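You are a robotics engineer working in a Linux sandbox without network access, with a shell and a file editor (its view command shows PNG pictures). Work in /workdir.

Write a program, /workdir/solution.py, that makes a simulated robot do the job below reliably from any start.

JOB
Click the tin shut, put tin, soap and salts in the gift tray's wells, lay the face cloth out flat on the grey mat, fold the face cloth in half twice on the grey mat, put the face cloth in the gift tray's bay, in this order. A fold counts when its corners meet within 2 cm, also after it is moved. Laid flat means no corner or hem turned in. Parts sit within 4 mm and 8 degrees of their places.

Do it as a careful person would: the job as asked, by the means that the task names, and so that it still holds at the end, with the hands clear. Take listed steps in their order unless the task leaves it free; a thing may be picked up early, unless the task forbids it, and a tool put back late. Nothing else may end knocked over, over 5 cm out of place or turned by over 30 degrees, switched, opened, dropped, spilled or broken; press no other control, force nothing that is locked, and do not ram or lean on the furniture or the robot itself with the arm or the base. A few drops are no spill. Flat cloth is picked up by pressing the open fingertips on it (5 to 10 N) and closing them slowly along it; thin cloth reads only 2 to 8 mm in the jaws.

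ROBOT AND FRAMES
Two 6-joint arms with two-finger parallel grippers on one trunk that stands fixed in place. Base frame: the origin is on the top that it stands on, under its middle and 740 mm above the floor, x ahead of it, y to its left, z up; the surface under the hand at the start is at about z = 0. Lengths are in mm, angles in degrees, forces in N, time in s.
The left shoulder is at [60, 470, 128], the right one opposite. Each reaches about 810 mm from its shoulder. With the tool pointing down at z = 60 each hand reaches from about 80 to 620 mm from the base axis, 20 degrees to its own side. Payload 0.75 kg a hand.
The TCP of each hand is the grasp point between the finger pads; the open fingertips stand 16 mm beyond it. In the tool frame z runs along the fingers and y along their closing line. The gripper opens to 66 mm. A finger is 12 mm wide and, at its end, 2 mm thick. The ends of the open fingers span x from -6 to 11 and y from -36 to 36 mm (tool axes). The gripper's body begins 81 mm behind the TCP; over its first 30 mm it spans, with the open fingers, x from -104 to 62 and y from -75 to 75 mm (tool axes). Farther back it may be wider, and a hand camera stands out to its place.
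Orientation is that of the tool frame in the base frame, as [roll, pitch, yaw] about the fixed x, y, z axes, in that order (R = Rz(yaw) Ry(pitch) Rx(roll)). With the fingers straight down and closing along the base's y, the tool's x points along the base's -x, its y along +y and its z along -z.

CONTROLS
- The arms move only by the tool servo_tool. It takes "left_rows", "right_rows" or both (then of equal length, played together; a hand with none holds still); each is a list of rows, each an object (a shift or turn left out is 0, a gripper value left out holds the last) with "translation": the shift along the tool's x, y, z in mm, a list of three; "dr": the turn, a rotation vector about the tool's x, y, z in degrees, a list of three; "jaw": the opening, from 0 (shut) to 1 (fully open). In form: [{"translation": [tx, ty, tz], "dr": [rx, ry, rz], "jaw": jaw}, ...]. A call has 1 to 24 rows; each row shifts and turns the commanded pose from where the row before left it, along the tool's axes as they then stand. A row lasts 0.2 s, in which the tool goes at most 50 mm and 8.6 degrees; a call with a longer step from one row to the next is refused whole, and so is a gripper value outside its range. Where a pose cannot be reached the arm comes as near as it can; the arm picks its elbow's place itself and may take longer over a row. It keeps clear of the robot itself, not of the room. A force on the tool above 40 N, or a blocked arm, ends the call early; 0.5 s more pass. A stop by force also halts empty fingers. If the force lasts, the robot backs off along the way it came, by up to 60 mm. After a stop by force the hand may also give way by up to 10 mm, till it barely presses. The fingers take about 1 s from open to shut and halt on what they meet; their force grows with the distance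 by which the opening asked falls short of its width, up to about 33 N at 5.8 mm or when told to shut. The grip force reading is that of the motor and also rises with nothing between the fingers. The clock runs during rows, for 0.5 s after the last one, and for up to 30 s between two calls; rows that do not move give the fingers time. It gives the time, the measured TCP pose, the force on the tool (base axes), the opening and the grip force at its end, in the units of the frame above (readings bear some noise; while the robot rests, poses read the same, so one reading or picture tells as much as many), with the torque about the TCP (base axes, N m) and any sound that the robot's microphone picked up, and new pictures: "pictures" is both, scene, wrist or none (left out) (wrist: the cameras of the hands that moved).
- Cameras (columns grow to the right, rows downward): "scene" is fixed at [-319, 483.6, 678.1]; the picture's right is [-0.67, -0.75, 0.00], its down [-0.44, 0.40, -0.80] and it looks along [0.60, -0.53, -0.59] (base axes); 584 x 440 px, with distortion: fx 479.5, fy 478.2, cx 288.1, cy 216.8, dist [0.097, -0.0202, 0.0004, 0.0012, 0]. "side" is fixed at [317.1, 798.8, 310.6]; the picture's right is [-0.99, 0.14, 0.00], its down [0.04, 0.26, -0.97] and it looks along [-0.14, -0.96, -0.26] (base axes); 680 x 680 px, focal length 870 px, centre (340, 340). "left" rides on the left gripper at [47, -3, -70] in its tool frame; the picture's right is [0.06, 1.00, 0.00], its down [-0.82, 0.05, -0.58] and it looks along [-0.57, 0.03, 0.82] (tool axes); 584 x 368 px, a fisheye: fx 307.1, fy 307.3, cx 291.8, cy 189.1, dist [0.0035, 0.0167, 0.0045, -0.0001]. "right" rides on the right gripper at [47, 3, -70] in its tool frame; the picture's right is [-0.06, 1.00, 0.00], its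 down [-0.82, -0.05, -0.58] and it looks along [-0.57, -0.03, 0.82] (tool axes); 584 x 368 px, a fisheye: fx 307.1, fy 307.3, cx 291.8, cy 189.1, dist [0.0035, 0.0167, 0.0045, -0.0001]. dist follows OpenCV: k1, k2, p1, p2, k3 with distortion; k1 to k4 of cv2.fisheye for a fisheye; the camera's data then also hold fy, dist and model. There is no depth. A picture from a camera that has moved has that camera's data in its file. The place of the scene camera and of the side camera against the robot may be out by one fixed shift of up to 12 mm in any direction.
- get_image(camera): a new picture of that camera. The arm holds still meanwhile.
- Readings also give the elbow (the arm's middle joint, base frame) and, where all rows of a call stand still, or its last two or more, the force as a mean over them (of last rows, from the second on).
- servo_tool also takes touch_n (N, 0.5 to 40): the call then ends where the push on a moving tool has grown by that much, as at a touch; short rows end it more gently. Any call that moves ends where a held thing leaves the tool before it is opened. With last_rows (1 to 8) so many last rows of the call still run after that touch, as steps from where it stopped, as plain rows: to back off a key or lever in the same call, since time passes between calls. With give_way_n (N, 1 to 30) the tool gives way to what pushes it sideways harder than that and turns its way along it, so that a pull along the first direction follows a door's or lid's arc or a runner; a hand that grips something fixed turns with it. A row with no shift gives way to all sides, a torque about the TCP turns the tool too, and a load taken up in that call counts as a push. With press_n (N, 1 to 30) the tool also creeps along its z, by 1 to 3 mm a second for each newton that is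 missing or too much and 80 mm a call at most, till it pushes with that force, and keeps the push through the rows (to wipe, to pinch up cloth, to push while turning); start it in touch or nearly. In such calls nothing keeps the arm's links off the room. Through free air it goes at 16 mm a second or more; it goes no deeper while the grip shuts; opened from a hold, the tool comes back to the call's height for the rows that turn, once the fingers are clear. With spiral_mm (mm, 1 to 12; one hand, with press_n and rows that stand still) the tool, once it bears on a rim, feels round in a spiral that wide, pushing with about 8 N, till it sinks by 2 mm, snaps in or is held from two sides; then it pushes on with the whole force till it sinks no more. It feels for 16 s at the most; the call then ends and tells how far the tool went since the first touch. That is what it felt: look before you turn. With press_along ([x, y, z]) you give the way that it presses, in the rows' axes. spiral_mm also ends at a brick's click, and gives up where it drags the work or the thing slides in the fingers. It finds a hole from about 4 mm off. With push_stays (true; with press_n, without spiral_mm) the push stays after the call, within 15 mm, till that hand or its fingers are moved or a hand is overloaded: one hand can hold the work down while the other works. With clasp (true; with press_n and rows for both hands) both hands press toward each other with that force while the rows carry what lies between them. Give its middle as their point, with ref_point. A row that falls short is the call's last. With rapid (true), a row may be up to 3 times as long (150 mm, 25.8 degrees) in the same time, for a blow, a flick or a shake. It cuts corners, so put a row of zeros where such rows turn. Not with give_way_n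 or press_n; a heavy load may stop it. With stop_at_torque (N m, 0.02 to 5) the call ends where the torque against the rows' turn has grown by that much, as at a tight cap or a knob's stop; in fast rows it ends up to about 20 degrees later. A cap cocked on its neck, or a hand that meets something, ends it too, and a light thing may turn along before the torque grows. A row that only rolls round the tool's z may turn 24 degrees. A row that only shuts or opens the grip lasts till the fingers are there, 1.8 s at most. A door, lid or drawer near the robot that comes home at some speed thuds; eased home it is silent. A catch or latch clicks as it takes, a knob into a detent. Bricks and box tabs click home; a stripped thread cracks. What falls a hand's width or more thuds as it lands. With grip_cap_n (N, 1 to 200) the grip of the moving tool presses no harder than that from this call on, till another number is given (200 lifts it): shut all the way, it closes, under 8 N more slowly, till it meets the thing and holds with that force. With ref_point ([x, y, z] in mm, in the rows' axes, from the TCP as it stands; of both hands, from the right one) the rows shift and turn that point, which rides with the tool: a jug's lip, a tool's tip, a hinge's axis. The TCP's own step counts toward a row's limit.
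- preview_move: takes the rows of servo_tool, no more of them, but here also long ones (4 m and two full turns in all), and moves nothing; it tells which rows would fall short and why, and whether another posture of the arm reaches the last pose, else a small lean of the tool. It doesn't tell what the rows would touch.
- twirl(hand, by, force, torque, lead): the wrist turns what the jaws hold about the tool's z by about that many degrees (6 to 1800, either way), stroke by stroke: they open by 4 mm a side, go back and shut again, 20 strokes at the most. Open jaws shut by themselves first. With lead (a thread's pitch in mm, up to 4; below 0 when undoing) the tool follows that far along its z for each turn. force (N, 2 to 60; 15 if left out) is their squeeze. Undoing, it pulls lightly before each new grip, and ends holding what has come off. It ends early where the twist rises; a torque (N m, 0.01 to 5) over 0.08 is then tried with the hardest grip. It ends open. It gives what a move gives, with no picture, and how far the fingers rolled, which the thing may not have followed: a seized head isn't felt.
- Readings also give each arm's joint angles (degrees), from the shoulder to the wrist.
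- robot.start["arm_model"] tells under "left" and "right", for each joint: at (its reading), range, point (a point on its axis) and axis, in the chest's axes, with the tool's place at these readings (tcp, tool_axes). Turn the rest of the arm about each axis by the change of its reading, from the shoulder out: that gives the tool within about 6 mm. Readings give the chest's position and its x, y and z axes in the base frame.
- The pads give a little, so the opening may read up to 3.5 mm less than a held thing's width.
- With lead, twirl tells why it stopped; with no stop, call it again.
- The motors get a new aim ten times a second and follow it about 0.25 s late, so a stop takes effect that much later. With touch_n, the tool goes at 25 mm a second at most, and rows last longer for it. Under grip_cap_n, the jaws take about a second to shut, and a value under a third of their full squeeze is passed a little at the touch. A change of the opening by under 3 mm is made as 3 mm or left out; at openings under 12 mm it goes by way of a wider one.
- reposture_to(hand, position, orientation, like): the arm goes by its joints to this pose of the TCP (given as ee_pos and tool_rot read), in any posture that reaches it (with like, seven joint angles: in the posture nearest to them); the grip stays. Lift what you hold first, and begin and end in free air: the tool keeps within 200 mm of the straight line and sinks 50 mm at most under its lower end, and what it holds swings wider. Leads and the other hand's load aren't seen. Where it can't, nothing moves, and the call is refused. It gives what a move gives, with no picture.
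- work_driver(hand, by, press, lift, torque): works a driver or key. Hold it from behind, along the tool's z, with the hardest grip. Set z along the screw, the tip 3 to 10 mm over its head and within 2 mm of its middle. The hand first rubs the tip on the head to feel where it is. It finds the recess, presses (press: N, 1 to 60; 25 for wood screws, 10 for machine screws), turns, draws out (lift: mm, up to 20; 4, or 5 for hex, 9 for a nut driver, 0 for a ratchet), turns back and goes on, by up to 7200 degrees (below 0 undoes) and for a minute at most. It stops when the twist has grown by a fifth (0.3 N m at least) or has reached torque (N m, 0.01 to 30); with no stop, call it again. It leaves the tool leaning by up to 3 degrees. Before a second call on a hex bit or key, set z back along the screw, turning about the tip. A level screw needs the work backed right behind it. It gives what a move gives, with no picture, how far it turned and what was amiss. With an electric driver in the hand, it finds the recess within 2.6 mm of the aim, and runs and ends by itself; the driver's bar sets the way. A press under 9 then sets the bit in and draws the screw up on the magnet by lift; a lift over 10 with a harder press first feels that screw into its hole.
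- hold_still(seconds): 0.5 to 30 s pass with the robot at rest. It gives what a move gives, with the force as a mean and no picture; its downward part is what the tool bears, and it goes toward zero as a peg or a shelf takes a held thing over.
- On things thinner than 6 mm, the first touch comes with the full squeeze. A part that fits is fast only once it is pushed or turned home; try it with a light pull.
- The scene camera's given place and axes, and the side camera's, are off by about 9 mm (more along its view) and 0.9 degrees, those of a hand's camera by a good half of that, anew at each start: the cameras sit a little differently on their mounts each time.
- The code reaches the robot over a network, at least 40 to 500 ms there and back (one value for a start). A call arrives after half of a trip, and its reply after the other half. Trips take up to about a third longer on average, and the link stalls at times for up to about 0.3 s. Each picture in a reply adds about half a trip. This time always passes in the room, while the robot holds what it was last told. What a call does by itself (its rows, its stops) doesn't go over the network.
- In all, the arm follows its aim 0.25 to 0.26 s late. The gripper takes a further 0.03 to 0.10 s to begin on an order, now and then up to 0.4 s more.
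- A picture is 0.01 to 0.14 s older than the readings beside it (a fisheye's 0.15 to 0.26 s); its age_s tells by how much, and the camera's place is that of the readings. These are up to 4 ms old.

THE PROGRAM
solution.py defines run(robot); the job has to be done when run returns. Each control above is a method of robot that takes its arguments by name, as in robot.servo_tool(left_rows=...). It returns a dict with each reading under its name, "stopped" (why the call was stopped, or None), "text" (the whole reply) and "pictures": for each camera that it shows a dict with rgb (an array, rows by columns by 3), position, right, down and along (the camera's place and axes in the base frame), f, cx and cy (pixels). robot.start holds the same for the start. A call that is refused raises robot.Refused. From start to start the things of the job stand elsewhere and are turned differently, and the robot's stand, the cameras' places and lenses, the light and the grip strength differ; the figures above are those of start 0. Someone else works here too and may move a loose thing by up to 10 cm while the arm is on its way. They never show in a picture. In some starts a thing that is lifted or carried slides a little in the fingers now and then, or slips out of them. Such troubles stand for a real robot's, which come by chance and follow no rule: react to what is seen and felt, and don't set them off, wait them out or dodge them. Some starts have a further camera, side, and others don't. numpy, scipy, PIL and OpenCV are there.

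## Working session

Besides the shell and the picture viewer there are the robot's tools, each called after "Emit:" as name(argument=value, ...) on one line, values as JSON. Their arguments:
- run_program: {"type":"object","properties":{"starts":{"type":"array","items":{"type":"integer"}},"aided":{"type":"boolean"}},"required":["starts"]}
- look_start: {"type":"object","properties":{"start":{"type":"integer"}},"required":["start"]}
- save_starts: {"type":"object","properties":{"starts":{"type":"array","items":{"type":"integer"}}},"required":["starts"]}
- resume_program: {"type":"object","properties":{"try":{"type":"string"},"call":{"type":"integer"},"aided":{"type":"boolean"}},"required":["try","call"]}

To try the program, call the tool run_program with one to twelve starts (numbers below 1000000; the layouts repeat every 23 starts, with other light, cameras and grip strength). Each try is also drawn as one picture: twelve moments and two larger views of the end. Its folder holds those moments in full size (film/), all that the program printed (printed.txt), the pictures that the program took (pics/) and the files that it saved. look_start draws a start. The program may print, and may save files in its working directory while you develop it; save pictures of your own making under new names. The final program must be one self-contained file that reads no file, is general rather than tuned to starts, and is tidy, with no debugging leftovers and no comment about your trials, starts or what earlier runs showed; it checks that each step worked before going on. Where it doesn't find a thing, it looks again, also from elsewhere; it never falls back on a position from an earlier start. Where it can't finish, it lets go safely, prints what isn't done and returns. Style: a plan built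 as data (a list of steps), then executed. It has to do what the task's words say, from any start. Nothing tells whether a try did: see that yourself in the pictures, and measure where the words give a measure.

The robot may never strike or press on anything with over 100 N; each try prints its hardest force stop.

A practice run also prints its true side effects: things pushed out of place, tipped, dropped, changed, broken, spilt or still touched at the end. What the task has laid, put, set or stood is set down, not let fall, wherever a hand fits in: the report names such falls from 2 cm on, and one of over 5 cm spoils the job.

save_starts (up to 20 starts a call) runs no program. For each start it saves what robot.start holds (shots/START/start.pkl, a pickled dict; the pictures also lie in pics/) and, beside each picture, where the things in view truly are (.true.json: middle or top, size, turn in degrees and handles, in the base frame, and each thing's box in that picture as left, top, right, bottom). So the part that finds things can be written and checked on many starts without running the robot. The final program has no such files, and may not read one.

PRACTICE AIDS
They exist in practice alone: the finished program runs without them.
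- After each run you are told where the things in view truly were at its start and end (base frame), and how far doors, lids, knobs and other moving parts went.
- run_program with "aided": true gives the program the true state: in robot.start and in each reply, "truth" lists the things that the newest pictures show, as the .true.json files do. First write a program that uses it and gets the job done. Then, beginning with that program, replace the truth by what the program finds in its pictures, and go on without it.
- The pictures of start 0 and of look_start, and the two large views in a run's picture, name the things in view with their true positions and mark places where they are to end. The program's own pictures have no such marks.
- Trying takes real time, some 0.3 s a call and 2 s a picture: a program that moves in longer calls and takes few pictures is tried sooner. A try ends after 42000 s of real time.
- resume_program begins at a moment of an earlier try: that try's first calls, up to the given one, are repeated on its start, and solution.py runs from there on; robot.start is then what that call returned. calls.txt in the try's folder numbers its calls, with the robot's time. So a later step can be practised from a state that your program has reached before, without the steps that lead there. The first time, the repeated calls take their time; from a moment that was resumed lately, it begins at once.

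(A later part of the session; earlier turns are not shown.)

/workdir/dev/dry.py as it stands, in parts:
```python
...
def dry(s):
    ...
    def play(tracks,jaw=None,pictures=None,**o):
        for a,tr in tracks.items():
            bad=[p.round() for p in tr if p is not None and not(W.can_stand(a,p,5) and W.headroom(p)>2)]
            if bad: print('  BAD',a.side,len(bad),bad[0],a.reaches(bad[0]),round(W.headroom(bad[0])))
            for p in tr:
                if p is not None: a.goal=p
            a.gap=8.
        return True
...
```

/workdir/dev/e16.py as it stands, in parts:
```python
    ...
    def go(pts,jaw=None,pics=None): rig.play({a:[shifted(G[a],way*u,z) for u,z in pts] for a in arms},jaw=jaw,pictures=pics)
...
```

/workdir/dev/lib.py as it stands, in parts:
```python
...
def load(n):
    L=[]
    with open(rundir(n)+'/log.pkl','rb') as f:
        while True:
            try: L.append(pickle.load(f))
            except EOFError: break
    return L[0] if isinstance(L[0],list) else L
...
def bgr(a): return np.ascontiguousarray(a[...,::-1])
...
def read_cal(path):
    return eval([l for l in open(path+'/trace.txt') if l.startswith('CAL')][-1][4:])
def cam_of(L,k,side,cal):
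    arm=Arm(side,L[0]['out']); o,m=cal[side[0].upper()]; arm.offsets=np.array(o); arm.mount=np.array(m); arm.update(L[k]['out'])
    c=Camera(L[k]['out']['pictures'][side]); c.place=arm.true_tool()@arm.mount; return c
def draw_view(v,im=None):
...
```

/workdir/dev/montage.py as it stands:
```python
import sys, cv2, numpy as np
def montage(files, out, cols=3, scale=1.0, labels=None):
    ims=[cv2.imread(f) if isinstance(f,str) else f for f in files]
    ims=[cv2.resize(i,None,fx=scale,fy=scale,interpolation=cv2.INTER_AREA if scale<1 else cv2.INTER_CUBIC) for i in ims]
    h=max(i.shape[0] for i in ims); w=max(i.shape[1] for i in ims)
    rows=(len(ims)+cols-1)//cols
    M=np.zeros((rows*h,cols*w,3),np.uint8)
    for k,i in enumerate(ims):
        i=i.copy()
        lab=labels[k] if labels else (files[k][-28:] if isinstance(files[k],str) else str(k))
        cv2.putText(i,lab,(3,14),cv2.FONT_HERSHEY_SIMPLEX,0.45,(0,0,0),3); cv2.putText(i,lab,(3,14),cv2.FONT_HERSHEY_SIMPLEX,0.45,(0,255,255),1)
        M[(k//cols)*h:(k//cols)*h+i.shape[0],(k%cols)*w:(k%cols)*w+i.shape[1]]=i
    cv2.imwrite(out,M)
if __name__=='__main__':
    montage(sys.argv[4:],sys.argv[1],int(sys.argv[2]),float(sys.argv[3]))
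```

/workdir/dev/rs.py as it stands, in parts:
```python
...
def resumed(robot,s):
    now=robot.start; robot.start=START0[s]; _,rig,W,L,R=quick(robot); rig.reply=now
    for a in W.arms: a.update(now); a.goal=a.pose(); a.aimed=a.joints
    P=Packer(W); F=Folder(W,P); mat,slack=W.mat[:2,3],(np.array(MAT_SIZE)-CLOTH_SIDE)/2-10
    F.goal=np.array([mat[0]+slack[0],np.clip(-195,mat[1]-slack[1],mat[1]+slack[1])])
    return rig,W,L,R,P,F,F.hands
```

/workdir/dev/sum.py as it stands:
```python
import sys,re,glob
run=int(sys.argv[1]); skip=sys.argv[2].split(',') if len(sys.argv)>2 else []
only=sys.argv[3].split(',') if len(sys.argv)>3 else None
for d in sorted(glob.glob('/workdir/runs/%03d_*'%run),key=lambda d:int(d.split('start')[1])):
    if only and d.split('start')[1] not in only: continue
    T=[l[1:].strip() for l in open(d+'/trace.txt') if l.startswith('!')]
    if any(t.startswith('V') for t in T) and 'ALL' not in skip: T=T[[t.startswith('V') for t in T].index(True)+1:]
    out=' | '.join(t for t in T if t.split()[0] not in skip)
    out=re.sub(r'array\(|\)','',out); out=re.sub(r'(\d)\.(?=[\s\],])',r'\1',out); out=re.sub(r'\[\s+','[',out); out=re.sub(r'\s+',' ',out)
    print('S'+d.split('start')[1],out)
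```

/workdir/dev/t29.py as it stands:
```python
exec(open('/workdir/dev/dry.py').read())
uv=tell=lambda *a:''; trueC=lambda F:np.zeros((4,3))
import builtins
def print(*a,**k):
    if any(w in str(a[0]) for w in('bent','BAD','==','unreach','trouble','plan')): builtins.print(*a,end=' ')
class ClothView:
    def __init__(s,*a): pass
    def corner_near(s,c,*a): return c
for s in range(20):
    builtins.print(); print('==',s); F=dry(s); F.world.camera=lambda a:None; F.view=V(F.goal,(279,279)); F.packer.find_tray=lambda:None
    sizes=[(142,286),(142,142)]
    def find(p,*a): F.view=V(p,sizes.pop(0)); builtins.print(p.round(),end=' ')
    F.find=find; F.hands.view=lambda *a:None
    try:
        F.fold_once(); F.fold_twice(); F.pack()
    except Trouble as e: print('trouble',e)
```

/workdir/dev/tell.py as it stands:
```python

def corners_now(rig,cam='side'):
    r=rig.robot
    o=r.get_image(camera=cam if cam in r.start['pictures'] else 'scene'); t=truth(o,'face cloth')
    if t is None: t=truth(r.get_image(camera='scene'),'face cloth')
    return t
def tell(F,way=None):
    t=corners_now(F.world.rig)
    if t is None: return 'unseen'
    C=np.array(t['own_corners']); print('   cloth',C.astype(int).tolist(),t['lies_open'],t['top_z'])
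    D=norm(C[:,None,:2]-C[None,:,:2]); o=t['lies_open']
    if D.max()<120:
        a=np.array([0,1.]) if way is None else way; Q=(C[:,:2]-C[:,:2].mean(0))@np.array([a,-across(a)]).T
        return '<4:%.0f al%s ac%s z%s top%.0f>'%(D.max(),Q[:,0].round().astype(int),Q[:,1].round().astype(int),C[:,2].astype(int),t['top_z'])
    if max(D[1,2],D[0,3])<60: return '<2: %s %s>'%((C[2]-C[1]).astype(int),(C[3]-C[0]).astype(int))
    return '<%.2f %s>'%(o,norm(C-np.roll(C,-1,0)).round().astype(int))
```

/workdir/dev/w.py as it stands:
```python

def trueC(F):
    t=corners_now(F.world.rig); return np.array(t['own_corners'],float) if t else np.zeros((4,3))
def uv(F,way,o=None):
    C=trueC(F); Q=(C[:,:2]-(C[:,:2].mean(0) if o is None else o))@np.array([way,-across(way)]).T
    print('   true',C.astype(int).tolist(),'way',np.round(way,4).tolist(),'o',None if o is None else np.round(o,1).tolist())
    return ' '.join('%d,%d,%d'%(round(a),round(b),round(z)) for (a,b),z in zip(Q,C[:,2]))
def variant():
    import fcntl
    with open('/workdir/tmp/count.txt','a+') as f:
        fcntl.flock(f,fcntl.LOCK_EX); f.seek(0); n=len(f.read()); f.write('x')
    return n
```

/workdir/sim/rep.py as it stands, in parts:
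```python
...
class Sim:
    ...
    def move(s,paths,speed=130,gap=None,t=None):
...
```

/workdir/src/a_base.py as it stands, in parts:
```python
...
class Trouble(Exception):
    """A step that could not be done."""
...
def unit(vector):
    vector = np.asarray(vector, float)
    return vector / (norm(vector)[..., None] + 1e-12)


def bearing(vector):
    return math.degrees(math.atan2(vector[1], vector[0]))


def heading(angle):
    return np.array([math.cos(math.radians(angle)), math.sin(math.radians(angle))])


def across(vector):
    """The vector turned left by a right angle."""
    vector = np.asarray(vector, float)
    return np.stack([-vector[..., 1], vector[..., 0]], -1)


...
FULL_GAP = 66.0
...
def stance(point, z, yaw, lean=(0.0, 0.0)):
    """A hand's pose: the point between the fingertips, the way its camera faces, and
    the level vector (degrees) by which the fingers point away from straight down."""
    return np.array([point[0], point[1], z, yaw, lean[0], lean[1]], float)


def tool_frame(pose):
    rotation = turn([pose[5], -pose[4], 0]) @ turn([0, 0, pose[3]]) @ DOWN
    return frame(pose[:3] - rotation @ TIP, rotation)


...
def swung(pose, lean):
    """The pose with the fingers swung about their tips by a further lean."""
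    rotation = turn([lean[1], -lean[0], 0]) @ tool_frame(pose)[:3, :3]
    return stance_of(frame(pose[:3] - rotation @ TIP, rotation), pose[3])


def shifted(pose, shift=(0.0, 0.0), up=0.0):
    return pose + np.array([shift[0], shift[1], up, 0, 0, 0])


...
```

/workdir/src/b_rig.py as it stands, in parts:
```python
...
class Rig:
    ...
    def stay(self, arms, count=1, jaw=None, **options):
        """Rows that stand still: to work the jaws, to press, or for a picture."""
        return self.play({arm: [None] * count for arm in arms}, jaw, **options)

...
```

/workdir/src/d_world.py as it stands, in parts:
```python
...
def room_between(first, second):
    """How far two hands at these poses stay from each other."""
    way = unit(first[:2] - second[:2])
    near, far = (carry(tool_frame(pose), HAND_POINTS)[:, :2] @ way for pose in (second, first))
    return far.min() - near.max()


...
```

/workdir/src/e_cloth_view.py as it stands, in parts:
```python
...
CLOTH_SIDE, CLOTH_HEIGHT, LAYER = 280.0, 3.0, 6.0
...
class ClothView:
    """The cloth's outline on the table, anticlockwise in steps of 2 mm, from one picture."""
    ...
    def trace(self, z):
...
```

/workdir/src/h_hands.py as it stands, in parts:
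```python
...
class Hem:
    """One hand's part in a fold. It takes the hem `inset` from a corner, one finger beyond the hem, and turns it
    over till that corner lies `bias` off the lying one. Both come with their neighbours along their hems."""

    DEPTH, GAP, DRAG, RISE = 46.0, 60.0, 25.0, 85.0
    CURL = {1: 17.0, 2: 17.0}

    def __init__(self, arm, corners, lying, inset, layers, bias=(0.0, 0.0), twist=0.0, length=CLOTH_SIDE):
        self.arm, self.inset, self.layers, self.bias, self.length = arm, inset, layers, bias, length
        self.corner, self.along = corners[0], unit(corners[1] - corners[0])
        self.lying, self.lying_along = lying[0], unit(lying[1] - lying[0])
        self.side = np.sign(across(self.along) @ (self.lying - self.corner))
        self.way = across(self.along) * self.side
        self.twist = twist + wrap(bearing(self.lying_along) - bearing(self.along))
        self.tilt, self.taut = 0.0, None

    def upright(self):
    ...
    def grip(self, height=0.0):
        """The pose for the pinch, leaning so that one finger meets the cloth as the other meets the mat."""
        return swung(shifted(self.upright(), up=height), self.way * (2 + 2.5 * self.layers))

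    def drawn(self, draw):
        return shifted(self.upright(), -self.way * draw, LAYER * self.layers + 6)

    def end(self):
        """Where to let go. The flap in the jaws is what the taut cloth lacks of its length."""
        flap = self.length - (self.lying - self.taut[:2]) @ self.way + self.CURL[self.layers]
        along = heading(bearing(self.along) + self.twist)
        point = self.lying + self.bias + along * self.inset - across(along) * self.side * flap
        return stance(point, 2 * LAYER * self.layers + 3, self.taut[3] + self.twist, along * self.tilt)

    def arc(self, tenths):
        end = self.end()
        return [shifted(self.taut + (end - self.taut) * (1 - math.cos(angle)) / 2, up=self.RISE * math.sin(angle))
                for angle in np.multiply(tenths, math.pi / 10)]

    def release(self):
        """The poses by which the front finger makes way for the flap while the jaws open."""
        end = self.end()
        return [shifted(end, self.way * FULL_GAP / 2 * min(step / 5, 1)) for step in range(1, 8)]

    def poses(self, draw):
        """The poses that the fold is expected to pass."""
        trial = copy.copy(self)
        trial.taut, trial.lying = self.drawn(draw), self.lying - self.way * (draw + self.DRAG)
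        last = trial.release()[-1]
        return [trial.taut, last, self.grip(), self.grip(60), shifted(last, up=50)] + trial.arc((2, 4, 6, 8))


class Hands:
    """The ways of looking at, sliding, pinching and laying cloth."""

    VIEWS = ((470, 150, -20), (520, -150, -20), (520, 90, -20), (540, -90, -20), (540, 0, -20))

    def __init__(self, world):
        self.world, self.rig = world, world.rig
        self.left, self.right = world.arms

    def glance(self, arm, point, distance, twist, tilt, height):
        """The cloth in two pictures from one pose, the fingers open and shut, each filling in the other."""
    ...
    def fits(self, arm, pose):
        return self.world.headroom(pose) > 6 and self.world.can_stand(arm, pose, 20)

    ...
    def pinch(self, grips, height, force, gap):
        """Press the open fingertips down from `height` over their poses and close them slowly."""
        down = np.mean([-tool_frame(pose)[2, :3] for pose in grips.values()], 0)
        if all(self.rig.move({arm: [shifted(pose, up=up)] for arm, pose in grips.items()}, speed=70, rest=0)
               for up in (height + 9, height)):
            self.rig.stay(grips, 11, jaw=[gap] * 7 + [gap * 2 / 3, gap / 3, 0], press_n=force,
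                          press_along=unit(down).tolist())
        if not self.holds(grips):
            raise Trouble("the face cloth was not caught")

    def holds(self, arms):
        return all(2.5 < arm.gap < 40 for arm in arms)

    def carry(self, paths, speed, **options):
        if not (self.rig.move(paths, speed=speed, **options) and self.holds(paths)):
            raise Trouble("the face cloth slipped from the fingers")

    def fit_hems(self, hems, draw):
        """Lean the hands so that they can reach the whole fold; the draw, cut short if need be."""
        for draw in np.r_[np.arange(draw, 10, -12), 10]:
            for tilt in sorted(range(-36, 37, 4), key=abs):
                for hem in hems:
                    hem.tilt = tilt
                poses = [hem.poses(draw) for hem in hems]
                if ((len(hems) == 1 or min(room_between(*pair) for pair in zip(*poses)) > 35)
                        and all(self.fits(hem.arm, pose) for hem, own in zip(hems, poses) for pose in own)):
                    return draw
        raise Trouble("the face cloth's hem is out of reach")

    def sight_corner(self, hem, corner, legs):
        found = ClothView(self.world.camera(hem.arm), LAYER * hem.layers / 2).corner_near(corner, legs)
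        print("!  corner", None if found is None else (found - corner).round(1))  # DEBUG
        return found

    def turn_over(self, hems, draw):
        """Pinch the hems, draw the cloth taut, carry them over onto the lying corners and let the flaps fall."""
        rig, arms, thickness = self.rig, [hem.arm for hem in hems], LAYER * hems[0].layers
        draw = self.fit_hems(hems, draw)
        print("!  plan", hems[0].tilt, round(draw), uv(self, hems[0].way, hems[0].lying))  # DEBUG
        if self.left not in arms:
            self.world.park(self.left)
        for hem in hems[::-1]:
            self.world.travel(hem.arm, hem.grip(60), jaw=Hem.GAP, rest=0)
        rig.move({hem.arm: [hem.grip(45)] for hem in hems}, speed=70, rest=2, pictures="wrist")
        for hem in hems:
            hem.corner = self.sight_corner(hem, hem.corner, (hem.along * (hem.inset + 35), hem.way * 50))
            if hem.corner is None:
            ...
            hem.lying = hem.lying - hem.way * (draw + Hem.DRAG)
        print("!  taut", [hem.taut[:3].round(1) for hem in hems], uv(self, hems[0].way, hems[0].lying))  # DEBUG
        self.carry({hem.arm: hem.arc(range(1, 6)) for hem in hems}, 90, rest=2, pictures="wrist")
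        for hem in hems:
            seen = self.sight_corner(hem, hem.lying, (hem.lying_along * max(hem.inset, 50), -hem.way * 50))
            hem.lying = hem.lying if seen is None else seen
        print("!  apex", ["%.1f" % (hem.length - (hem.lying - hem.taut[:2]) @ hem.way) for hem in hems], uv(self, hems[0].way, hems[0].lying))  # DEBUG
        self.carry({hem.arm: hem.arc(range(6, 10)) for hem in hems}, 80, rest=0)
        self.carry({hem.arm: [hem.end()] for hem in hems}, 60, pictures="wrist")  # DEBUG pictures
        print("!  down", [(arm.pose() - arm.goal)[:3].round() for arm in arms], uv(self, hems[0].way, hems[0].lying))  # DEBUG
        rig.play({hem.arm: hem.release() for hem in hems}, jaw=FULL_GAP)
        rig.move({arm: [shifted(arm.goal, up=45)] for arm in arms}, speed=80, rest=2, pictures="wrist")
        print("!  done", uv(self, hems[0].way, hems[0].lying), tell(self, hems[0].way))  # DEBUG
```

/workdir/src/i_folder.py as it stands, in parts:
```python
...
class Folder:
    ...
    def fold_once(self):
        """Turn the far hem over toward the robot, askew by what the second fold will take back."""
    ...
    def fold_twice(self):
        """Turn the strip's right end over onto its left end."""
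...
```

Emit:
resume_program(try="030_start13", call=64, aided=true)

```text
start 13: the program ran to its end; ended at 164 s after 6 calls; force stops 0; side effects: none; picture: runs/032_start13/film.png
truly, at the start (base frame, mm): scrub tin middle [195.0, 181.0, 23.0], turned 40.0 degrees; soap bar middle [330.0, 170.0, 20.0], turned 32.0 degrees; bath salt tube middle [271.0, 246.0, 37.0], turned 40.0 degrees; tin lid middle [258.0, 107.0, 12.0], turned 40.0 degrees; face cloth middle [306.0, -482.0, 23.0], its own corners [[293.0, -555.0, 7.0], [358.0, -481.0, 3.0], [296.0, -343.0, 3.0], [228.0, -554.0, 4.0]], 32% lying open; grey mat top [185.0, -210.0, 0.0], turned 90.0 degrees; gift tray's bay top [267.0, 171.0, 6.0], turned 40.0 degrees; gift tray middle [241.0, 203.0, 12.0], turned 40.0 degrees
truly, at the end (base frame, mm): scrub tin middle [195.0, 181.0, 23.0], turned 40.0 degrees; soap bar middle [330.0, 170.0, 20.0], turned 32.0 degrees; bath salt tube middle [271.0, 246.0, 37.0], turned 40.0 degrees; tin lid middle [258.0, 107.0, 12.0], turned 40.0 degrees; face cloth middle [206.0, -174.0, 6.0], its own corners [[151.0, -316.0, 6.0], [124.0, -46.0, 13.0], [123.0, -50.0, 3.0], [164.0, -323.0, 4.0]], 52% lying open; grey mat top [185.0, -210.0, 0.0], turned 90.0 degrees; gift tray's bay top [267.0, 171.0, 6.0], turned 40.0 degrees; gift tray middle [241.0, 203.0, 12.0], turned 40.0 degrees
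wall 50 s | ! V 1 / ! fits [(True, 65), (True, 62)] 42 / ! down [array([204., -72.,  12.]), array([ 196., -297.,   12.])] -44,-266,25 -55,-5,12 12,-2,3 -14,-275,6 / ! open -9,-264,31 -64,-11,14 27,0,3 -14,-272,5 / ! done -1,-266,6 26,4,13 27,0,3 -14,-273,4
```

Emit:
resume_program(try="030_start13", call=64, aided=true)

```text
start 13: the program ran to its end; ended at 165 s after 6 calls; force stops 0; side effects: none; picture: runs/033_start13/film.png
truly, at the start (base frame, mm): scrub tin middle [195.0, 181.0, 23.0], turned 40.0 degrees; soap bar middle [330.0, 170.0, 20.0], turned 32.0 degrees; bath salt tube middle [271.0, 246.0, 37.0], turned 40.0 degrees; tin lid middle [258.0, 107.0, 12.0], turned 40.0 degrees; face cloth middle [306.0, -482.0, 23.0], its own corners [[293.0, -555.0, 7.0], [358.0, -481.0, 3.0], [296.0, -343.0, 3.0], [228.0, -554.0, 4.0]], 32% lying open; grey mat top [185.0, -210.0, 0.0], turned 90.0 degrees; gift tray's bay top [267.0, 171.0, 6.0], turned 40.0 degrees; gift tray middle [241.0, 203.0, 12.0], turned 40.0 degrees
truly, at the end (base frame, mm): scrub tin middle [195.0, 181.0, 23.0], turned 40.0 degrees; soap bar middle [330.0, 170.0, 20.0], turned 32.0 degrees; bath salt tube middle [271.0, 246.0, 37.0], turned 40.0 degrees; tin lid middle [258.0, 107.0, 12.0], turned 40.0 degrees; face cloth middle [212.0, -178.0, 7.0], its own corners [[188.0, -310.0, 31.0], [149.0, -43.0, 17.0], [144.0, -42.0, 3.0], [147.0, -318.0, 6.0]], 51% lying open; grey mat top [185.0, -210.0, 0.0], turned 90.0 degrees; gift tray's bay top [267.0, 171.0, 6.0], turned 40.0 degrees; gift tray middle [241.0, 203.0, 12.0], turned 40.0 degrees
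wall 75 s | ! V 2 / ! fits [(True, 44), (True, 49)] 42 / ! down [array([200., -72.,  10.]), array([ 196., -297.,   12.])] -44,-266,25 -51,-6,12 -3,3,3 -14,-274,6 / ! open -38,-260,31 -19,3,43 4,8,3 3,-268,6 / ! done -38,-260,31 1,7,17 6,8,3 3,-268,6
```

```bash
cd /workdir
ls runs | tail -5; python3 - <<'E'
exec(open('/workdir/dev/lib.py').read())
ims=[];labs=[]
for s in (13,12,7,3,4,1,6,8):
    d='/workdir/runs/030_start%d'%s; L=load(d); T=open(d+'/trace.txt').read().split('\n'); n=0; marks={}
    for l in T:
        if l.startswith('#'): n=int(l.split()[0][1:])
        if l.startswith('!') and len(l.split())>1: marks.setdefault(l[1:].split()[0],n)
    for tag in('apex','down'):
        n=marks[tag]; i=next(i for i in range(n,-1,-1) if 'right' in (L[i]['out'].get('pictures') or {}))
        im=bgr(L[i]['out']['pictures']['right']['rgb']); ims.append(im[:300,120:464]); labs.append('s%d %s R'%(s,tag))
montage(ims,'/workdir/tmp/m1.png',6,0.9,labs)
E
```

```text
030_start8
030_start9
031_start13
032_start13
033_start13
```

View /workdir/tmp/m1.png

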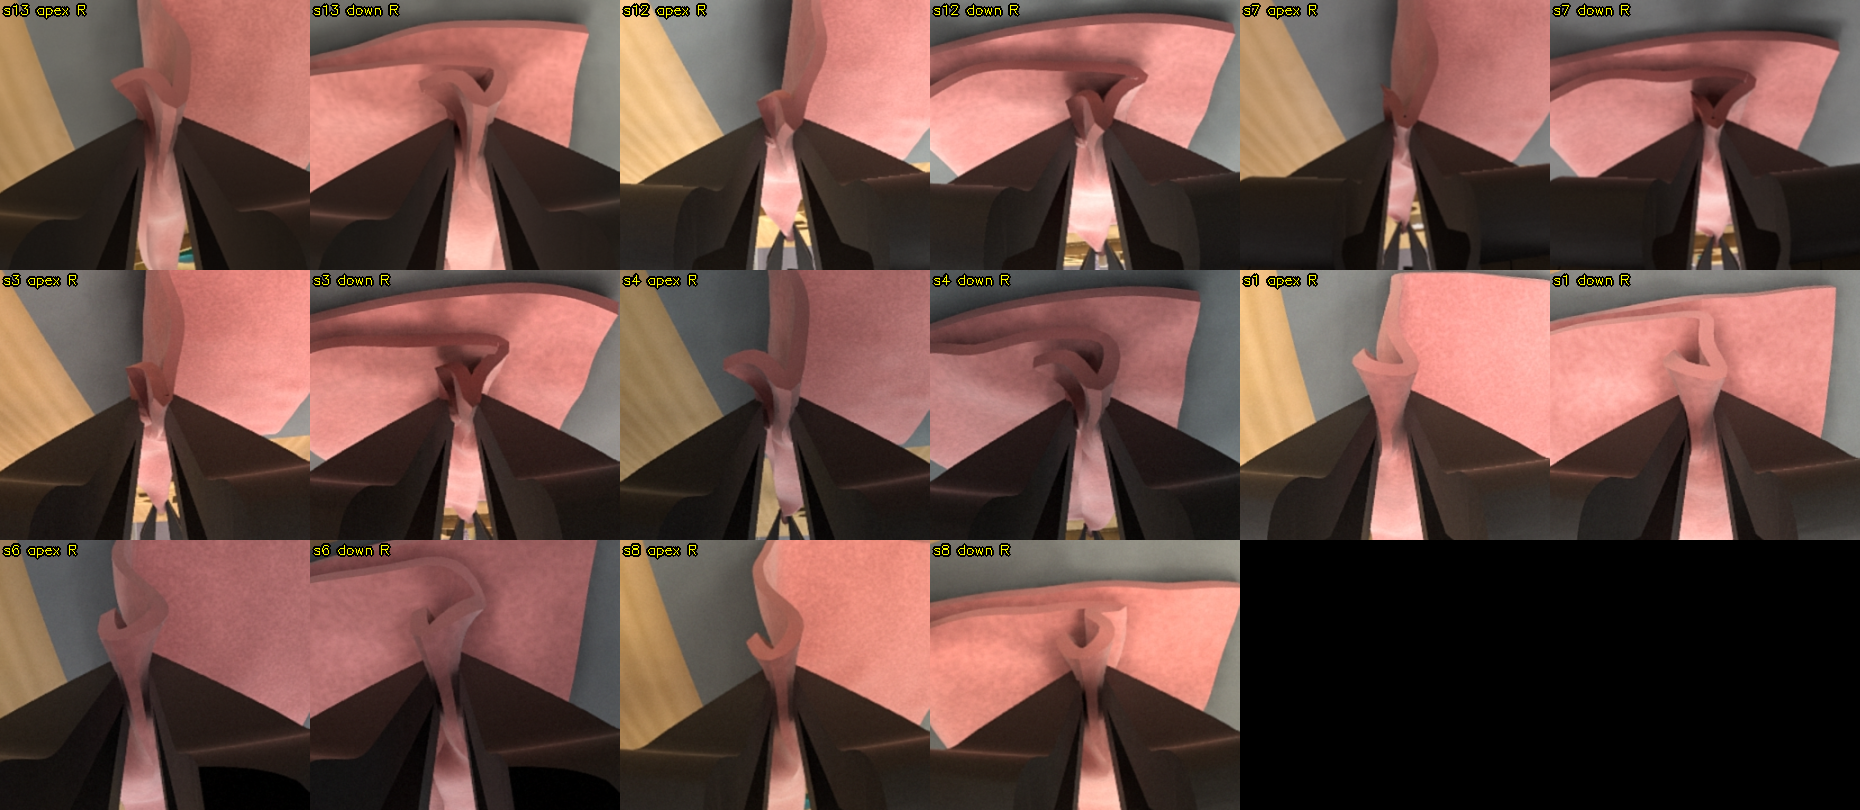

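```bash
cd /workdir && python3 dev/tags.py 30 13,12,4,11,6,8 side taut,apex,down 6 0.85 150 2>&1 | tail -1; for s in 13 12 4 11 6 8; do ls runs/030_start$s/pics | grep -c side; done
```

```text
18
26
48
40
26
50
46
```

View /workdir/tmp/m1.png

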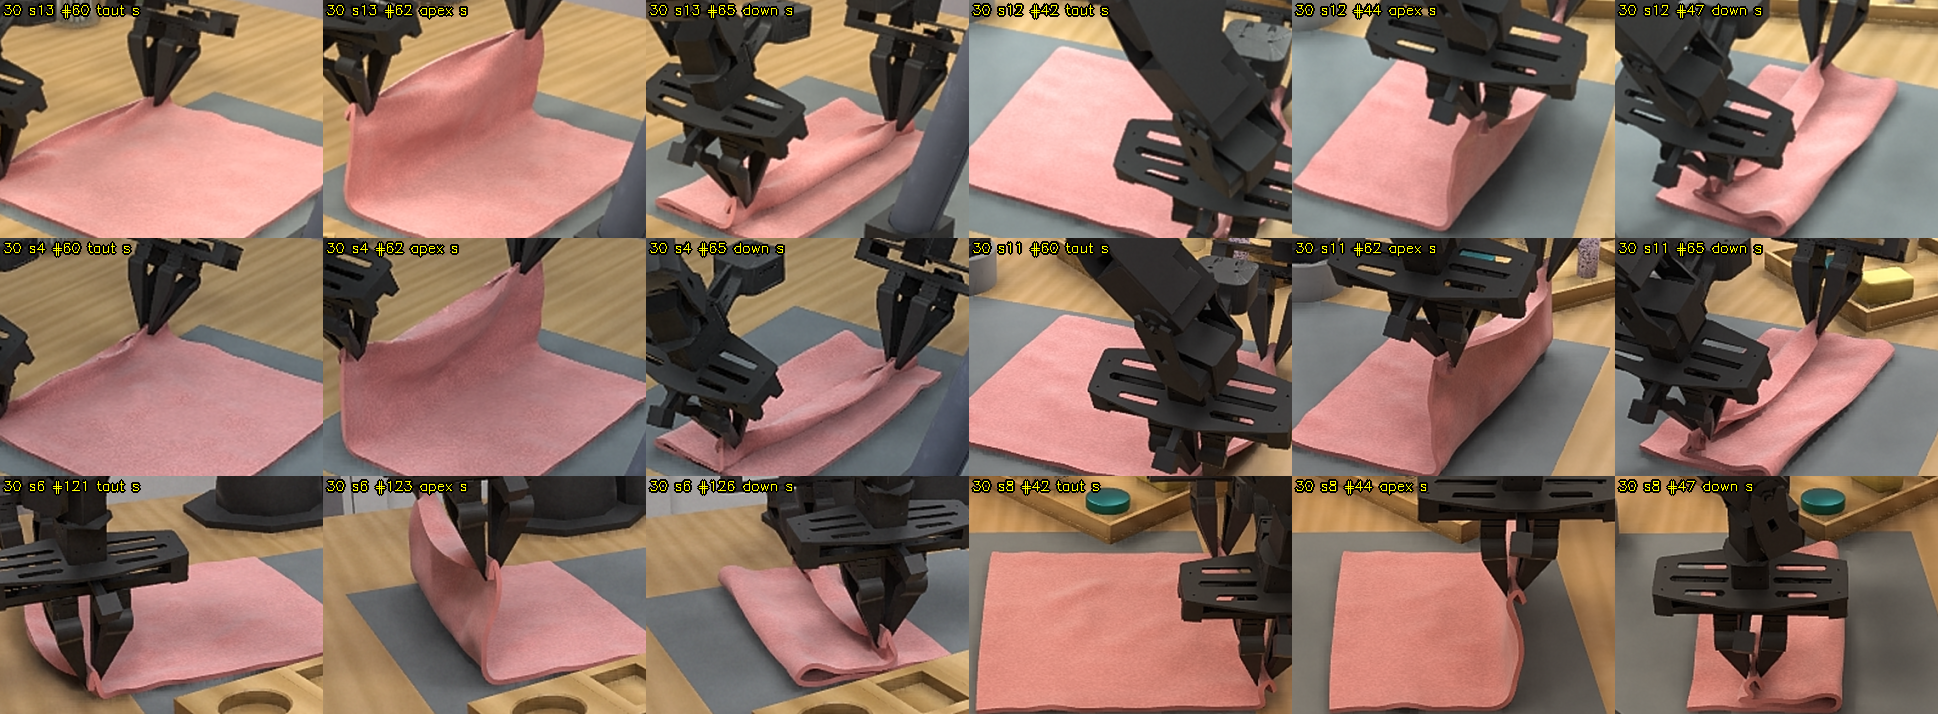

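```bash
cd /workdir && python3 - <<'E'
p='/workdir/src/h_hands.py'; s=open(p).read()
a=s.index("    def end(self):"); b=s.index("class Hands:")
s=s[:a]+'''    def end(self):
        """Where to let go. The flap in the jaws is what the taut cloth lacks of its length."""
        flap = self.length - (self.lying - self.taut[:2]) @ self.way + self.curl()
        along = heading(bearing(self.along) + self.twist)
        point = self.lying + self.bias + along * self.inset - across(along) * self.side * flap
        height = LAYER * (self.layers + 1) + self.OPEN / 2 * math.sin(math.radians(self.lean))
        return stance(point, height, self.taut[3] + self.twist, along * self.end_tilt)

    def curl(self):
        """How much farther than its length the flap falls, having been bent round the fingertips."""
        return self.CURL[self.layers] * (1 - self.lean / 60)

    def arc(self, tenths):
        """Poses along the way over, on which the fingers come to lean so that the flap falls forward."""
        end = self.end()
        return [swung(shifted(self.taut + (end - self.taut) * (1 - math.cos(angle)) / 2, up=self.RISE * math.sin(angle)),
                      -self.way * self.lean * np.clip((angle - 0.9) / 1.7, 0, 1))
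                for angle in np.multiply(tenths, math.pi / 10)]

    def release(self):
        """The poses by which the open fingers draw out from under the flap."""
        end = self.arc([10])[0]
        out = end - np.r_[50 * tool_frame(end)[:3, 2], 0, 0, 0]
        return [out, swung(shifted(out, up=30), self.way * self.lean)]

    def first_poses(self, draw):
        return [self.drawn(draw), self.grip(), self.grip(60)]

    def last_poses(self, draw):
        trial = copy.copy(self)
        trial.taut, trial.lying = self.drawn(draw), self.lying - self.way * (draw + self.DRAG)
        return trial.release() + trial.arc((10, 8, 6, 4, 2))


'''+s[b:]
s=s.replace("DEPTH, GAP, DRAG, RISE = 46.0, 60.0, 25.0, 85.0","DEPTH, GAP, DRAG, RISE, LEAN, OPEN = 46.0, 60.0, 25.0, 85.0, 45, 40.0")
s=s.replace("        self.tilt, self.taut = 0.0, None\n","        self.tilt = self.end_tilt = self.lean = 0.0\n        self.taut = None\n")
a=s.index("    def fit_hems"); b=s.index("    def sight_corner")
s=s[:a]+'''    def fit_together(self, hems, poses):
        return ((len(hems) == 1 or min(room_between(*pair) for pair in zip(*poses)) > 35)
                and all(self.fits(hem.arm, pose) for hem, own in zip(hems, poses) for pose in own))

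    def fit_start(self, hems, draw):
        """Tilt the hands so that they reach the hems; the draw, cut short if need be."""
        for draw in np.r_[np.arange(draw, 10, -12), 10]:
            for tilt in sorted(range(-36, 37, 4), key=abs):
                for hem in hems:
                    hem.tilt = tilt
                if self.fit_together(hems, [hem.first_poses(draw) for hem in hems]):
                    return draw
        raise Trouble("the face cloth's hem is out of reach")

    def fit_end(self, hems, draw):
        """Give the hands as much of their lean at the fold's end as there is room for."""
        for lean in range(Hem.LEAN, -1, -5):
            for tilt in sorted(range(-24, 25, 8), key=abs):
                for hem in hems:
                    hem.lean, hem.end_tilt = lean, tilt
                if self.fit_together(hems, [hem.last_poses(draw) for hem in hems]):
                    return
        raise Trouble("there is no room to fold the face cloth")

'''+s[b:]
s=s.replace('''        draw = self.fit_hems(hems, draw)
        print("!  plan", hems[0].tilt, round(draw),''','''        draw = self.fit_start(hems, draw)
        self.fit_end(hems, draw)
        print("!  plan", hems[0].tilt, round(draw), hems[0].lean, hems[0].end_tilt,''')
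s=s.replace('''self.carry({hem.arm: [hem.end()] for hem in hems}, 60, pictures="wrist")''','''self.carry({hem.arm: hem.arc([10]) for hem in hems}, 60, pictures="wrist")''')
s=s.replace('''        rig.play({hem.arm: hem.release() for hem in hems}, jaw=FULL_GAP)
        rig.move({arm: [shifted(arm.goal, up=45)] for arm in arms}, speed=80, rest=2, pictures="wrist")
''','''        rig.stay(arms, 3, jaw=Hem.OPEN)
        print("!  open", uv(self, hems[0].way, hems[0].lying))  # DEBUG
        rig.move({hem.arm: hem.release() for hem in hems}, speed=70, rest=2, pictures="wrist")
''')
s=s.replace('''            self.rig.stay(grips, 11, jaw=[gap] * 7 + [gap * 2 / 3, gap / 3, 0], press_n=force,
                          press_along=unit(down).tolist())
        if not self.holds(grips):''','''            for still in (7, 3, 3):
                if self.rig.stay(grips, still + 4, press_n=force, press_along=unit(down).tolist(),
                                 jaw={arm: min(arm.gap, gap) * np.r_[np.ones(still), 2 / 3, 1 / 3, 0] for arm in grips}):
                    break
        if not self.holds(grips):''')
s=s.replace("return all(2.5 < arm.gap < 40 for arm in arms)","return all(2.5 < arm.gap < 30 and arm.grip > 6 for arm in arms)")
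open(p,'w').write(s)
E
python3 dev/t29.py 2>&1 | cut -c1-150; grep -B2 '^! V' runs/030_start13/trace.txt | cut -c1-120; grep -B2 '^! V' runs/030_start12/trace.txt | cut -c1-120;  grep -h ' g[0-9.]*/' runs/030_start*/trace.txt | grep -oE 'g([3-9]|1[0-9])\.[0-9]/[0-9]+' | cut -d/ -f2 | sort -n | uniq -c | head -12 | tr '\n' ' '
```

```text
== 0 !  plan 20 40 40 8  trouble the face cloth was not caught 
== 1 !  plan 8 40 40 8  trouble the face cloth was not caught 
== 2 !  plan 8 40 40 8  trouble the face cloth was not caught 
== 3 !  plan 20 40 35 8  trouble the face cloth was not caught 
== 4 !  plan 20 40 35 8  trouble the face cloth was not caught 
== 5 !  plan 8 40 45 16  trouble the face cloth was not caught 
== 6 !  plan 8 40 40 8  trouble the face cloth was not caught 
== 7 !  plan 20 40 35 8  trouble the face cloth was not caught 
== 8 !  plan 20 40 40 8  trouble the face cloth was not caught 
== 9 !  plan 20 40 35 8  trouble the face cloth was not caught 
== 10 !  plan 8 40 40 8  trouble the face cloth was not caught 
== 11 !  plan 20 40 35 8  trouble the face cloth was not caught 
== 12 !  plan 20 40 35 8  trouble the face cloth was not caught 
== 13 !  plan 20 40 35 8  trouble the face cloth was not caught 
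== 14 !  plan 8 40 40 8  trouble the face cloth was not caught 
== 15 !  plan 8 40 40 8  trouble the face cloth was not caught 
== 16 !  plan 8 40 40 8  trouble the face cloth was not caught 
== 17 !  plan 20 40 35 8  trouble the face cloth was not caught 
== 18 !  plan 20 40 40 8  trouble the face cloth was not caught 
== 19 !  plan 20 90 40 8  trouble the face cloth was not caught 
!  sheet 1.00 [281. 279. 279. 280.] 2.9 True <1.00 [278 276 275 279]>
   corners [(array([ 367., -331.]), 133, 1.8), (array([  87., -329.]), 44, 2.1), (array([364., -50.]), -135, 2.1), (arra
! V
!  sheet 0.95 [273. 270. 279. 271.] 4.8 True <0.98 [269 272 272 274]>
   corners [(array([ 350., -357.]), 128, 1.8), (array([366., -86.]), -140, 1.9), (array([  79., -321.]), 33, 2.1), (arra
! V
      3 5       1 6       2 7       1 8       5 9       1 11       3 12       1 13       5 14       6 16       4 17       5 18 
```

```bash
cd /workdir && sed -i 's/arm.grip > 6 for/arm.grip > 2 for/' src/h_hands.py && sed -i 's/            a.gap=8\./            a.gap=8.; a.grip=20/' dev/dry.py && python3 dev/t29.py 2>&1 | cut -c1-130 | sed -n '1p;2p;6p;14p;20p;21p'; for s in 13 12 7 1; do awk '/^#/{n=$1} /^! V/{print n; exit}' runs/030_start$s/trace.txt; done
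cat > dev/e18.py <<'E'

def run(robot):
    rig,W,L,R,P,F,H=resumed(robot,S); n=variant(); print('! V',n)
    for k,v in VAR[n].items(): setattr(Hem,k,v)
    try:
        F.find(F.goal); F.fold_once()
        if GO: F.fold_twice()
    except Trouble as e: print('! trouble',e)
S=13; GO=False; VAR=[{}]; ECHO=900
E
dev/build.sh dev/rs.py dev/tell.py dev/w.py dev/e18.py; : > tmp/count.txt
```

```text
== 0 !  plan 20 40 40 8  [ 220. -190.] !  plan 0 10 45 0  [ 219. -152.] 
== 4 !  plan 20 40 35 8  [ 220. -195.] !  plan 0 10 45 0  [ 219. -157.] 
== 12 !  plan 20 40 35 8  [ 220. -195.] !  plan 0 10 45 0  [ 219. -157.] 
== 18 !  plan 20 40 40 8  [ 220. -190.] !  plan 0 10 45 0  [ 219. -152.] 
== 19 !  plan 20 90 40 8  [ 220. -190.] !  plan 0 10 45 0  [ 219. -152.] 
#50
#32
#32
#24
```

Emit:
resume_program(try="030_start13", call=50, aided=true)

```text
start 13: the program ran to its end; ended at 178 s after 25 calls; force stops 0; side effects: none; picture: runs/034_start13/film.png
truly, at the start (base frame, mm): scrub tin middle [195.0, 181.0, 23.0], turned 40.0 degrees; soap bar middle [330.0, 170.0, 20.0], turned 32.0 degrees; bath salt tube middle [271.0, 246.0, 37.0], turned 40.0 degrees; tin lid middle [258.0, 107.0, 12.0], turned 40.0 degrees; face cloth middle [306.0, -482.0, 23.0], its own corners [[293.0, -555.0, 7.0], [358.0, -481.0, 3.0], [296.0, -343.0, 3.0], [228.0, -554.0, 4.0]], 32% lying open; grey mat top [185.0, -210.0, 0.0], turned 90.0 degrees; gift tray's bay top [267.0, 171.0, 6.0], turned 40.0 degrees; gift tray middle [241.0, 203.0, 12.0], turned 40.0 degrees
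truly, at the end (base frame, mm): scrub tin middle [195.0, 181.0, 23.0], turned 40.0 degrees; soap bar middle [330.0, 170.0, 20.0], turned 32.0 degrees; bath salt tube middle [271.0, 246.0, 37.0], turned 40.0 degrees; tin lid middle [258.0, 107.0, 12.0], turned 40.0 degrees; face cloth middle [206.0, -184.0, 6.0], its own corners [[127.0, -314.0, 5.0], [140.0, -43.0, 12.0], [144.0, -50.0, 3.0], [152.0, -327.0, 5.0]], 52% lying open; grey mat top [185.0, -210.0, 0.0], turned 90.0 degrees; gift tray's bay top [267.0, 171.0, 6.0], turned 40.0 degrees; gift tray middle [241.0, 203.0, 12.0], turned 40.0 degrees
wall 264 s | ! V 0 / !  plan 20 39 40 8 -278,-280,3 -274,-2,4 2,-3,3 1,-278,5 / !  corner [ 1.2 -0.1] / !  corner [1.2 0. ] / !  took [11.0, 6.4] [array([-2., -3.,  4.]), array([-1.,  3.,  7.])] -271,-272,2 -267,-11,4 -19,-3,3 -24,-280,5 / !  taut [array([387.9, -75.9,   8.8]), array([ 391.3, -302.4,   10.3])] -247,-272,6 -239,-14,1 5,-1,3 1,-279,5 / !  corner [-6.3 -1.9] / !  corner [-5.7 -0.9] / !  apex ['36.0', '34.8'] -151,-268,109 -155,-9,87 0,1,3 -6,-276,5 / !  down [array([2., 0., 1.]), array([ 1., -1.,  0.])] -29,-263,36 -54,-9,25 0,0,3 -6,-276,6 / !  open 4,-259,46 -15,2,42 0,0,3 -6,-276,6 / !  done 19,-264,5 4,7,12 0,0,3 -6,-277,5 <2: [ 4 -7 -9] [ 25 -13   0]> / !  strip [282. 139. 284. 144.] 8.9
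```

```bash
cd /workdir
grep -A12 '^! V' runs/030_start9/trace.txt | cut -c1-170; python3 dev/sum.py 30 ALL,corner,took,apex,done,strip,square,stack,hang,laid,bay,plan,taut,down 6,9,4,11,13 | cut -c1-1100; python3 - <<'E'
exec(open('/workdir/dev/lib.py').read())
d='/workdir/runs/030_start9'; L=load(d); cal=read_cal(d); ims=[]
k=len(L)-1
while not (L[k]['out'].get('pictures') or {}).get('right'): k-=1
for side in('left','right'):
    c=cam_of(L,k,side,cal); v=ClothView(c,3); print(side,len(v.outline),v.open.mean() if len(v.open) else None); ims.append(draw_view(v) if len(v.outline) else bgr(c.rgb))
montage(ims,'/workdir/tmp/m1.png',2,1.0,['L','R'])
E
```

```text
! V
#33 get_image side
   true [[349, -361, 3], [367, -90, 4], [96, -54, 3], [76, -324, 7]] way [-0.9984, 0.0566] o [95.2, -48.8]
!  plan 32 47 -271,-297,3 -274,-26,4 -1,-5,3 4,-276,7
#34 t94.7 w321 R [ 336.8 -339.6   73.1] F[ 1. -1.  3.] g60.1/0  
#35 t98.5 w329 L [ 348.4 -105.5   67.6] F[ 1. -2.  4.] g59.7/0  
#36 t99.9 w337 L [ 357.7 -105.5   62.3] F[ 1. -1.  4.] g59.7/0 R [ 335.6 -337.8   58.8] F[ 1. -0.  3.] g60.1/0 ['right', 'left'] 
   corner [-4.629237331856568e-14, None]
!  corner [-0.9  0. ]
   corner [None, None]
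!  corner None
! trouble the face cloth is not where it was
S4 sheet 0.58 [196 285 218 209] 17.5 True <0.61 [103 262 273 163]> | sheet 0.92 [256 274 288 282] 32.0 True <0.92 [216 272 273 277]> | draw [308 -136] [59 54] | draw [140 -290] [-15 -14] | sheet 0.98 [279 271 281 277] 4.9 True <1.00 [274 274 275 275]> | sheet 1.01 [281 279 284 280] 2.6 True <1.00 [277 276 275 277]> | V | trouble the face cloth was not caught
S6 sheet 0.65 [307 291 224 158] 56.8 True <0.65 [104 268 274 221]> | sheet 0.79 [243 290 292 218] 28.3 True <0.80 [139 268 278 279]> | draw [256 -230] [180 -206] | draw [265 -223] [-152 173] | sheet 0.99 [271 281 283 282] 8.2 True <1.00 [271 268 268 273]> | sheet 0.92 [279 291 279 240] 13.6 True <0.92 [215 277 279 275]> | draw [90 -216] [-0 -0] | draw [340 -91] [125 63] | sheet 0.98 [279 283 276 277] 13.4 False <0.99 [273 274 277 251]> | draw [397 -247] [69 -113] | sheet 1.00 [279 283 281 281] 4.9 True <1.00 [276 276 277 274]> | sheet 1.01 [282 281 281 282] 2.7 True <1.00 [278 278 278 278]> | V | trouble the face cloth slipped from the fingers
S9 sheet 0.72 [271 288 277 181] 25.7 True <0.75 [128 271 272 274]> | sheet 0.98 [274 276 279 279] 3.5 True <0.99 [272 272 271 277]> | sheet 0.98 [275 277 281 277] 3.7 True <0.99 [272 273 271 276]> | V | trouble the face cloth is not where it was
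S11 sheet 0.66 [248 287 246 199] 45.2 True <0.68 [118 263 275 244]> | sheet 0.91 [257 274 288 276] 38.2 True <0.92 [213 270 271 276]> | draw [316 -144] [69 58] | draw [146 -285] [-23 -19] | sheet 0.98 [280 273 280 278] 5.0 True <1.00 [273 273 273 277]> | sheet 1.00 [281 279 282 279] 3.7 True <1.00 [277 275 273 277]> | V | trouble the face cloth is not where it was
S13 sheet 0.73 [252 286 277 208] 33.4 True <0.76 [137 269 275 276]> | sheet 0.96 [264 273 283 278] 3.7 True <0.96 [259 273 272 277]> | draw [341 -118] [38 32] | draw [125 -295] [-8 -6] | sheet 0.99 [281 276 278 278] 3.6 True <1.00 [276 276 276 278]> | sheet 1.00 [281 279 279 280] 2.9 True <1.00 [278 276 275 279]> | V | trouble the face cloth is not where it was
left 697 0.7417503586800573
right 662 0.7099697885196374
```

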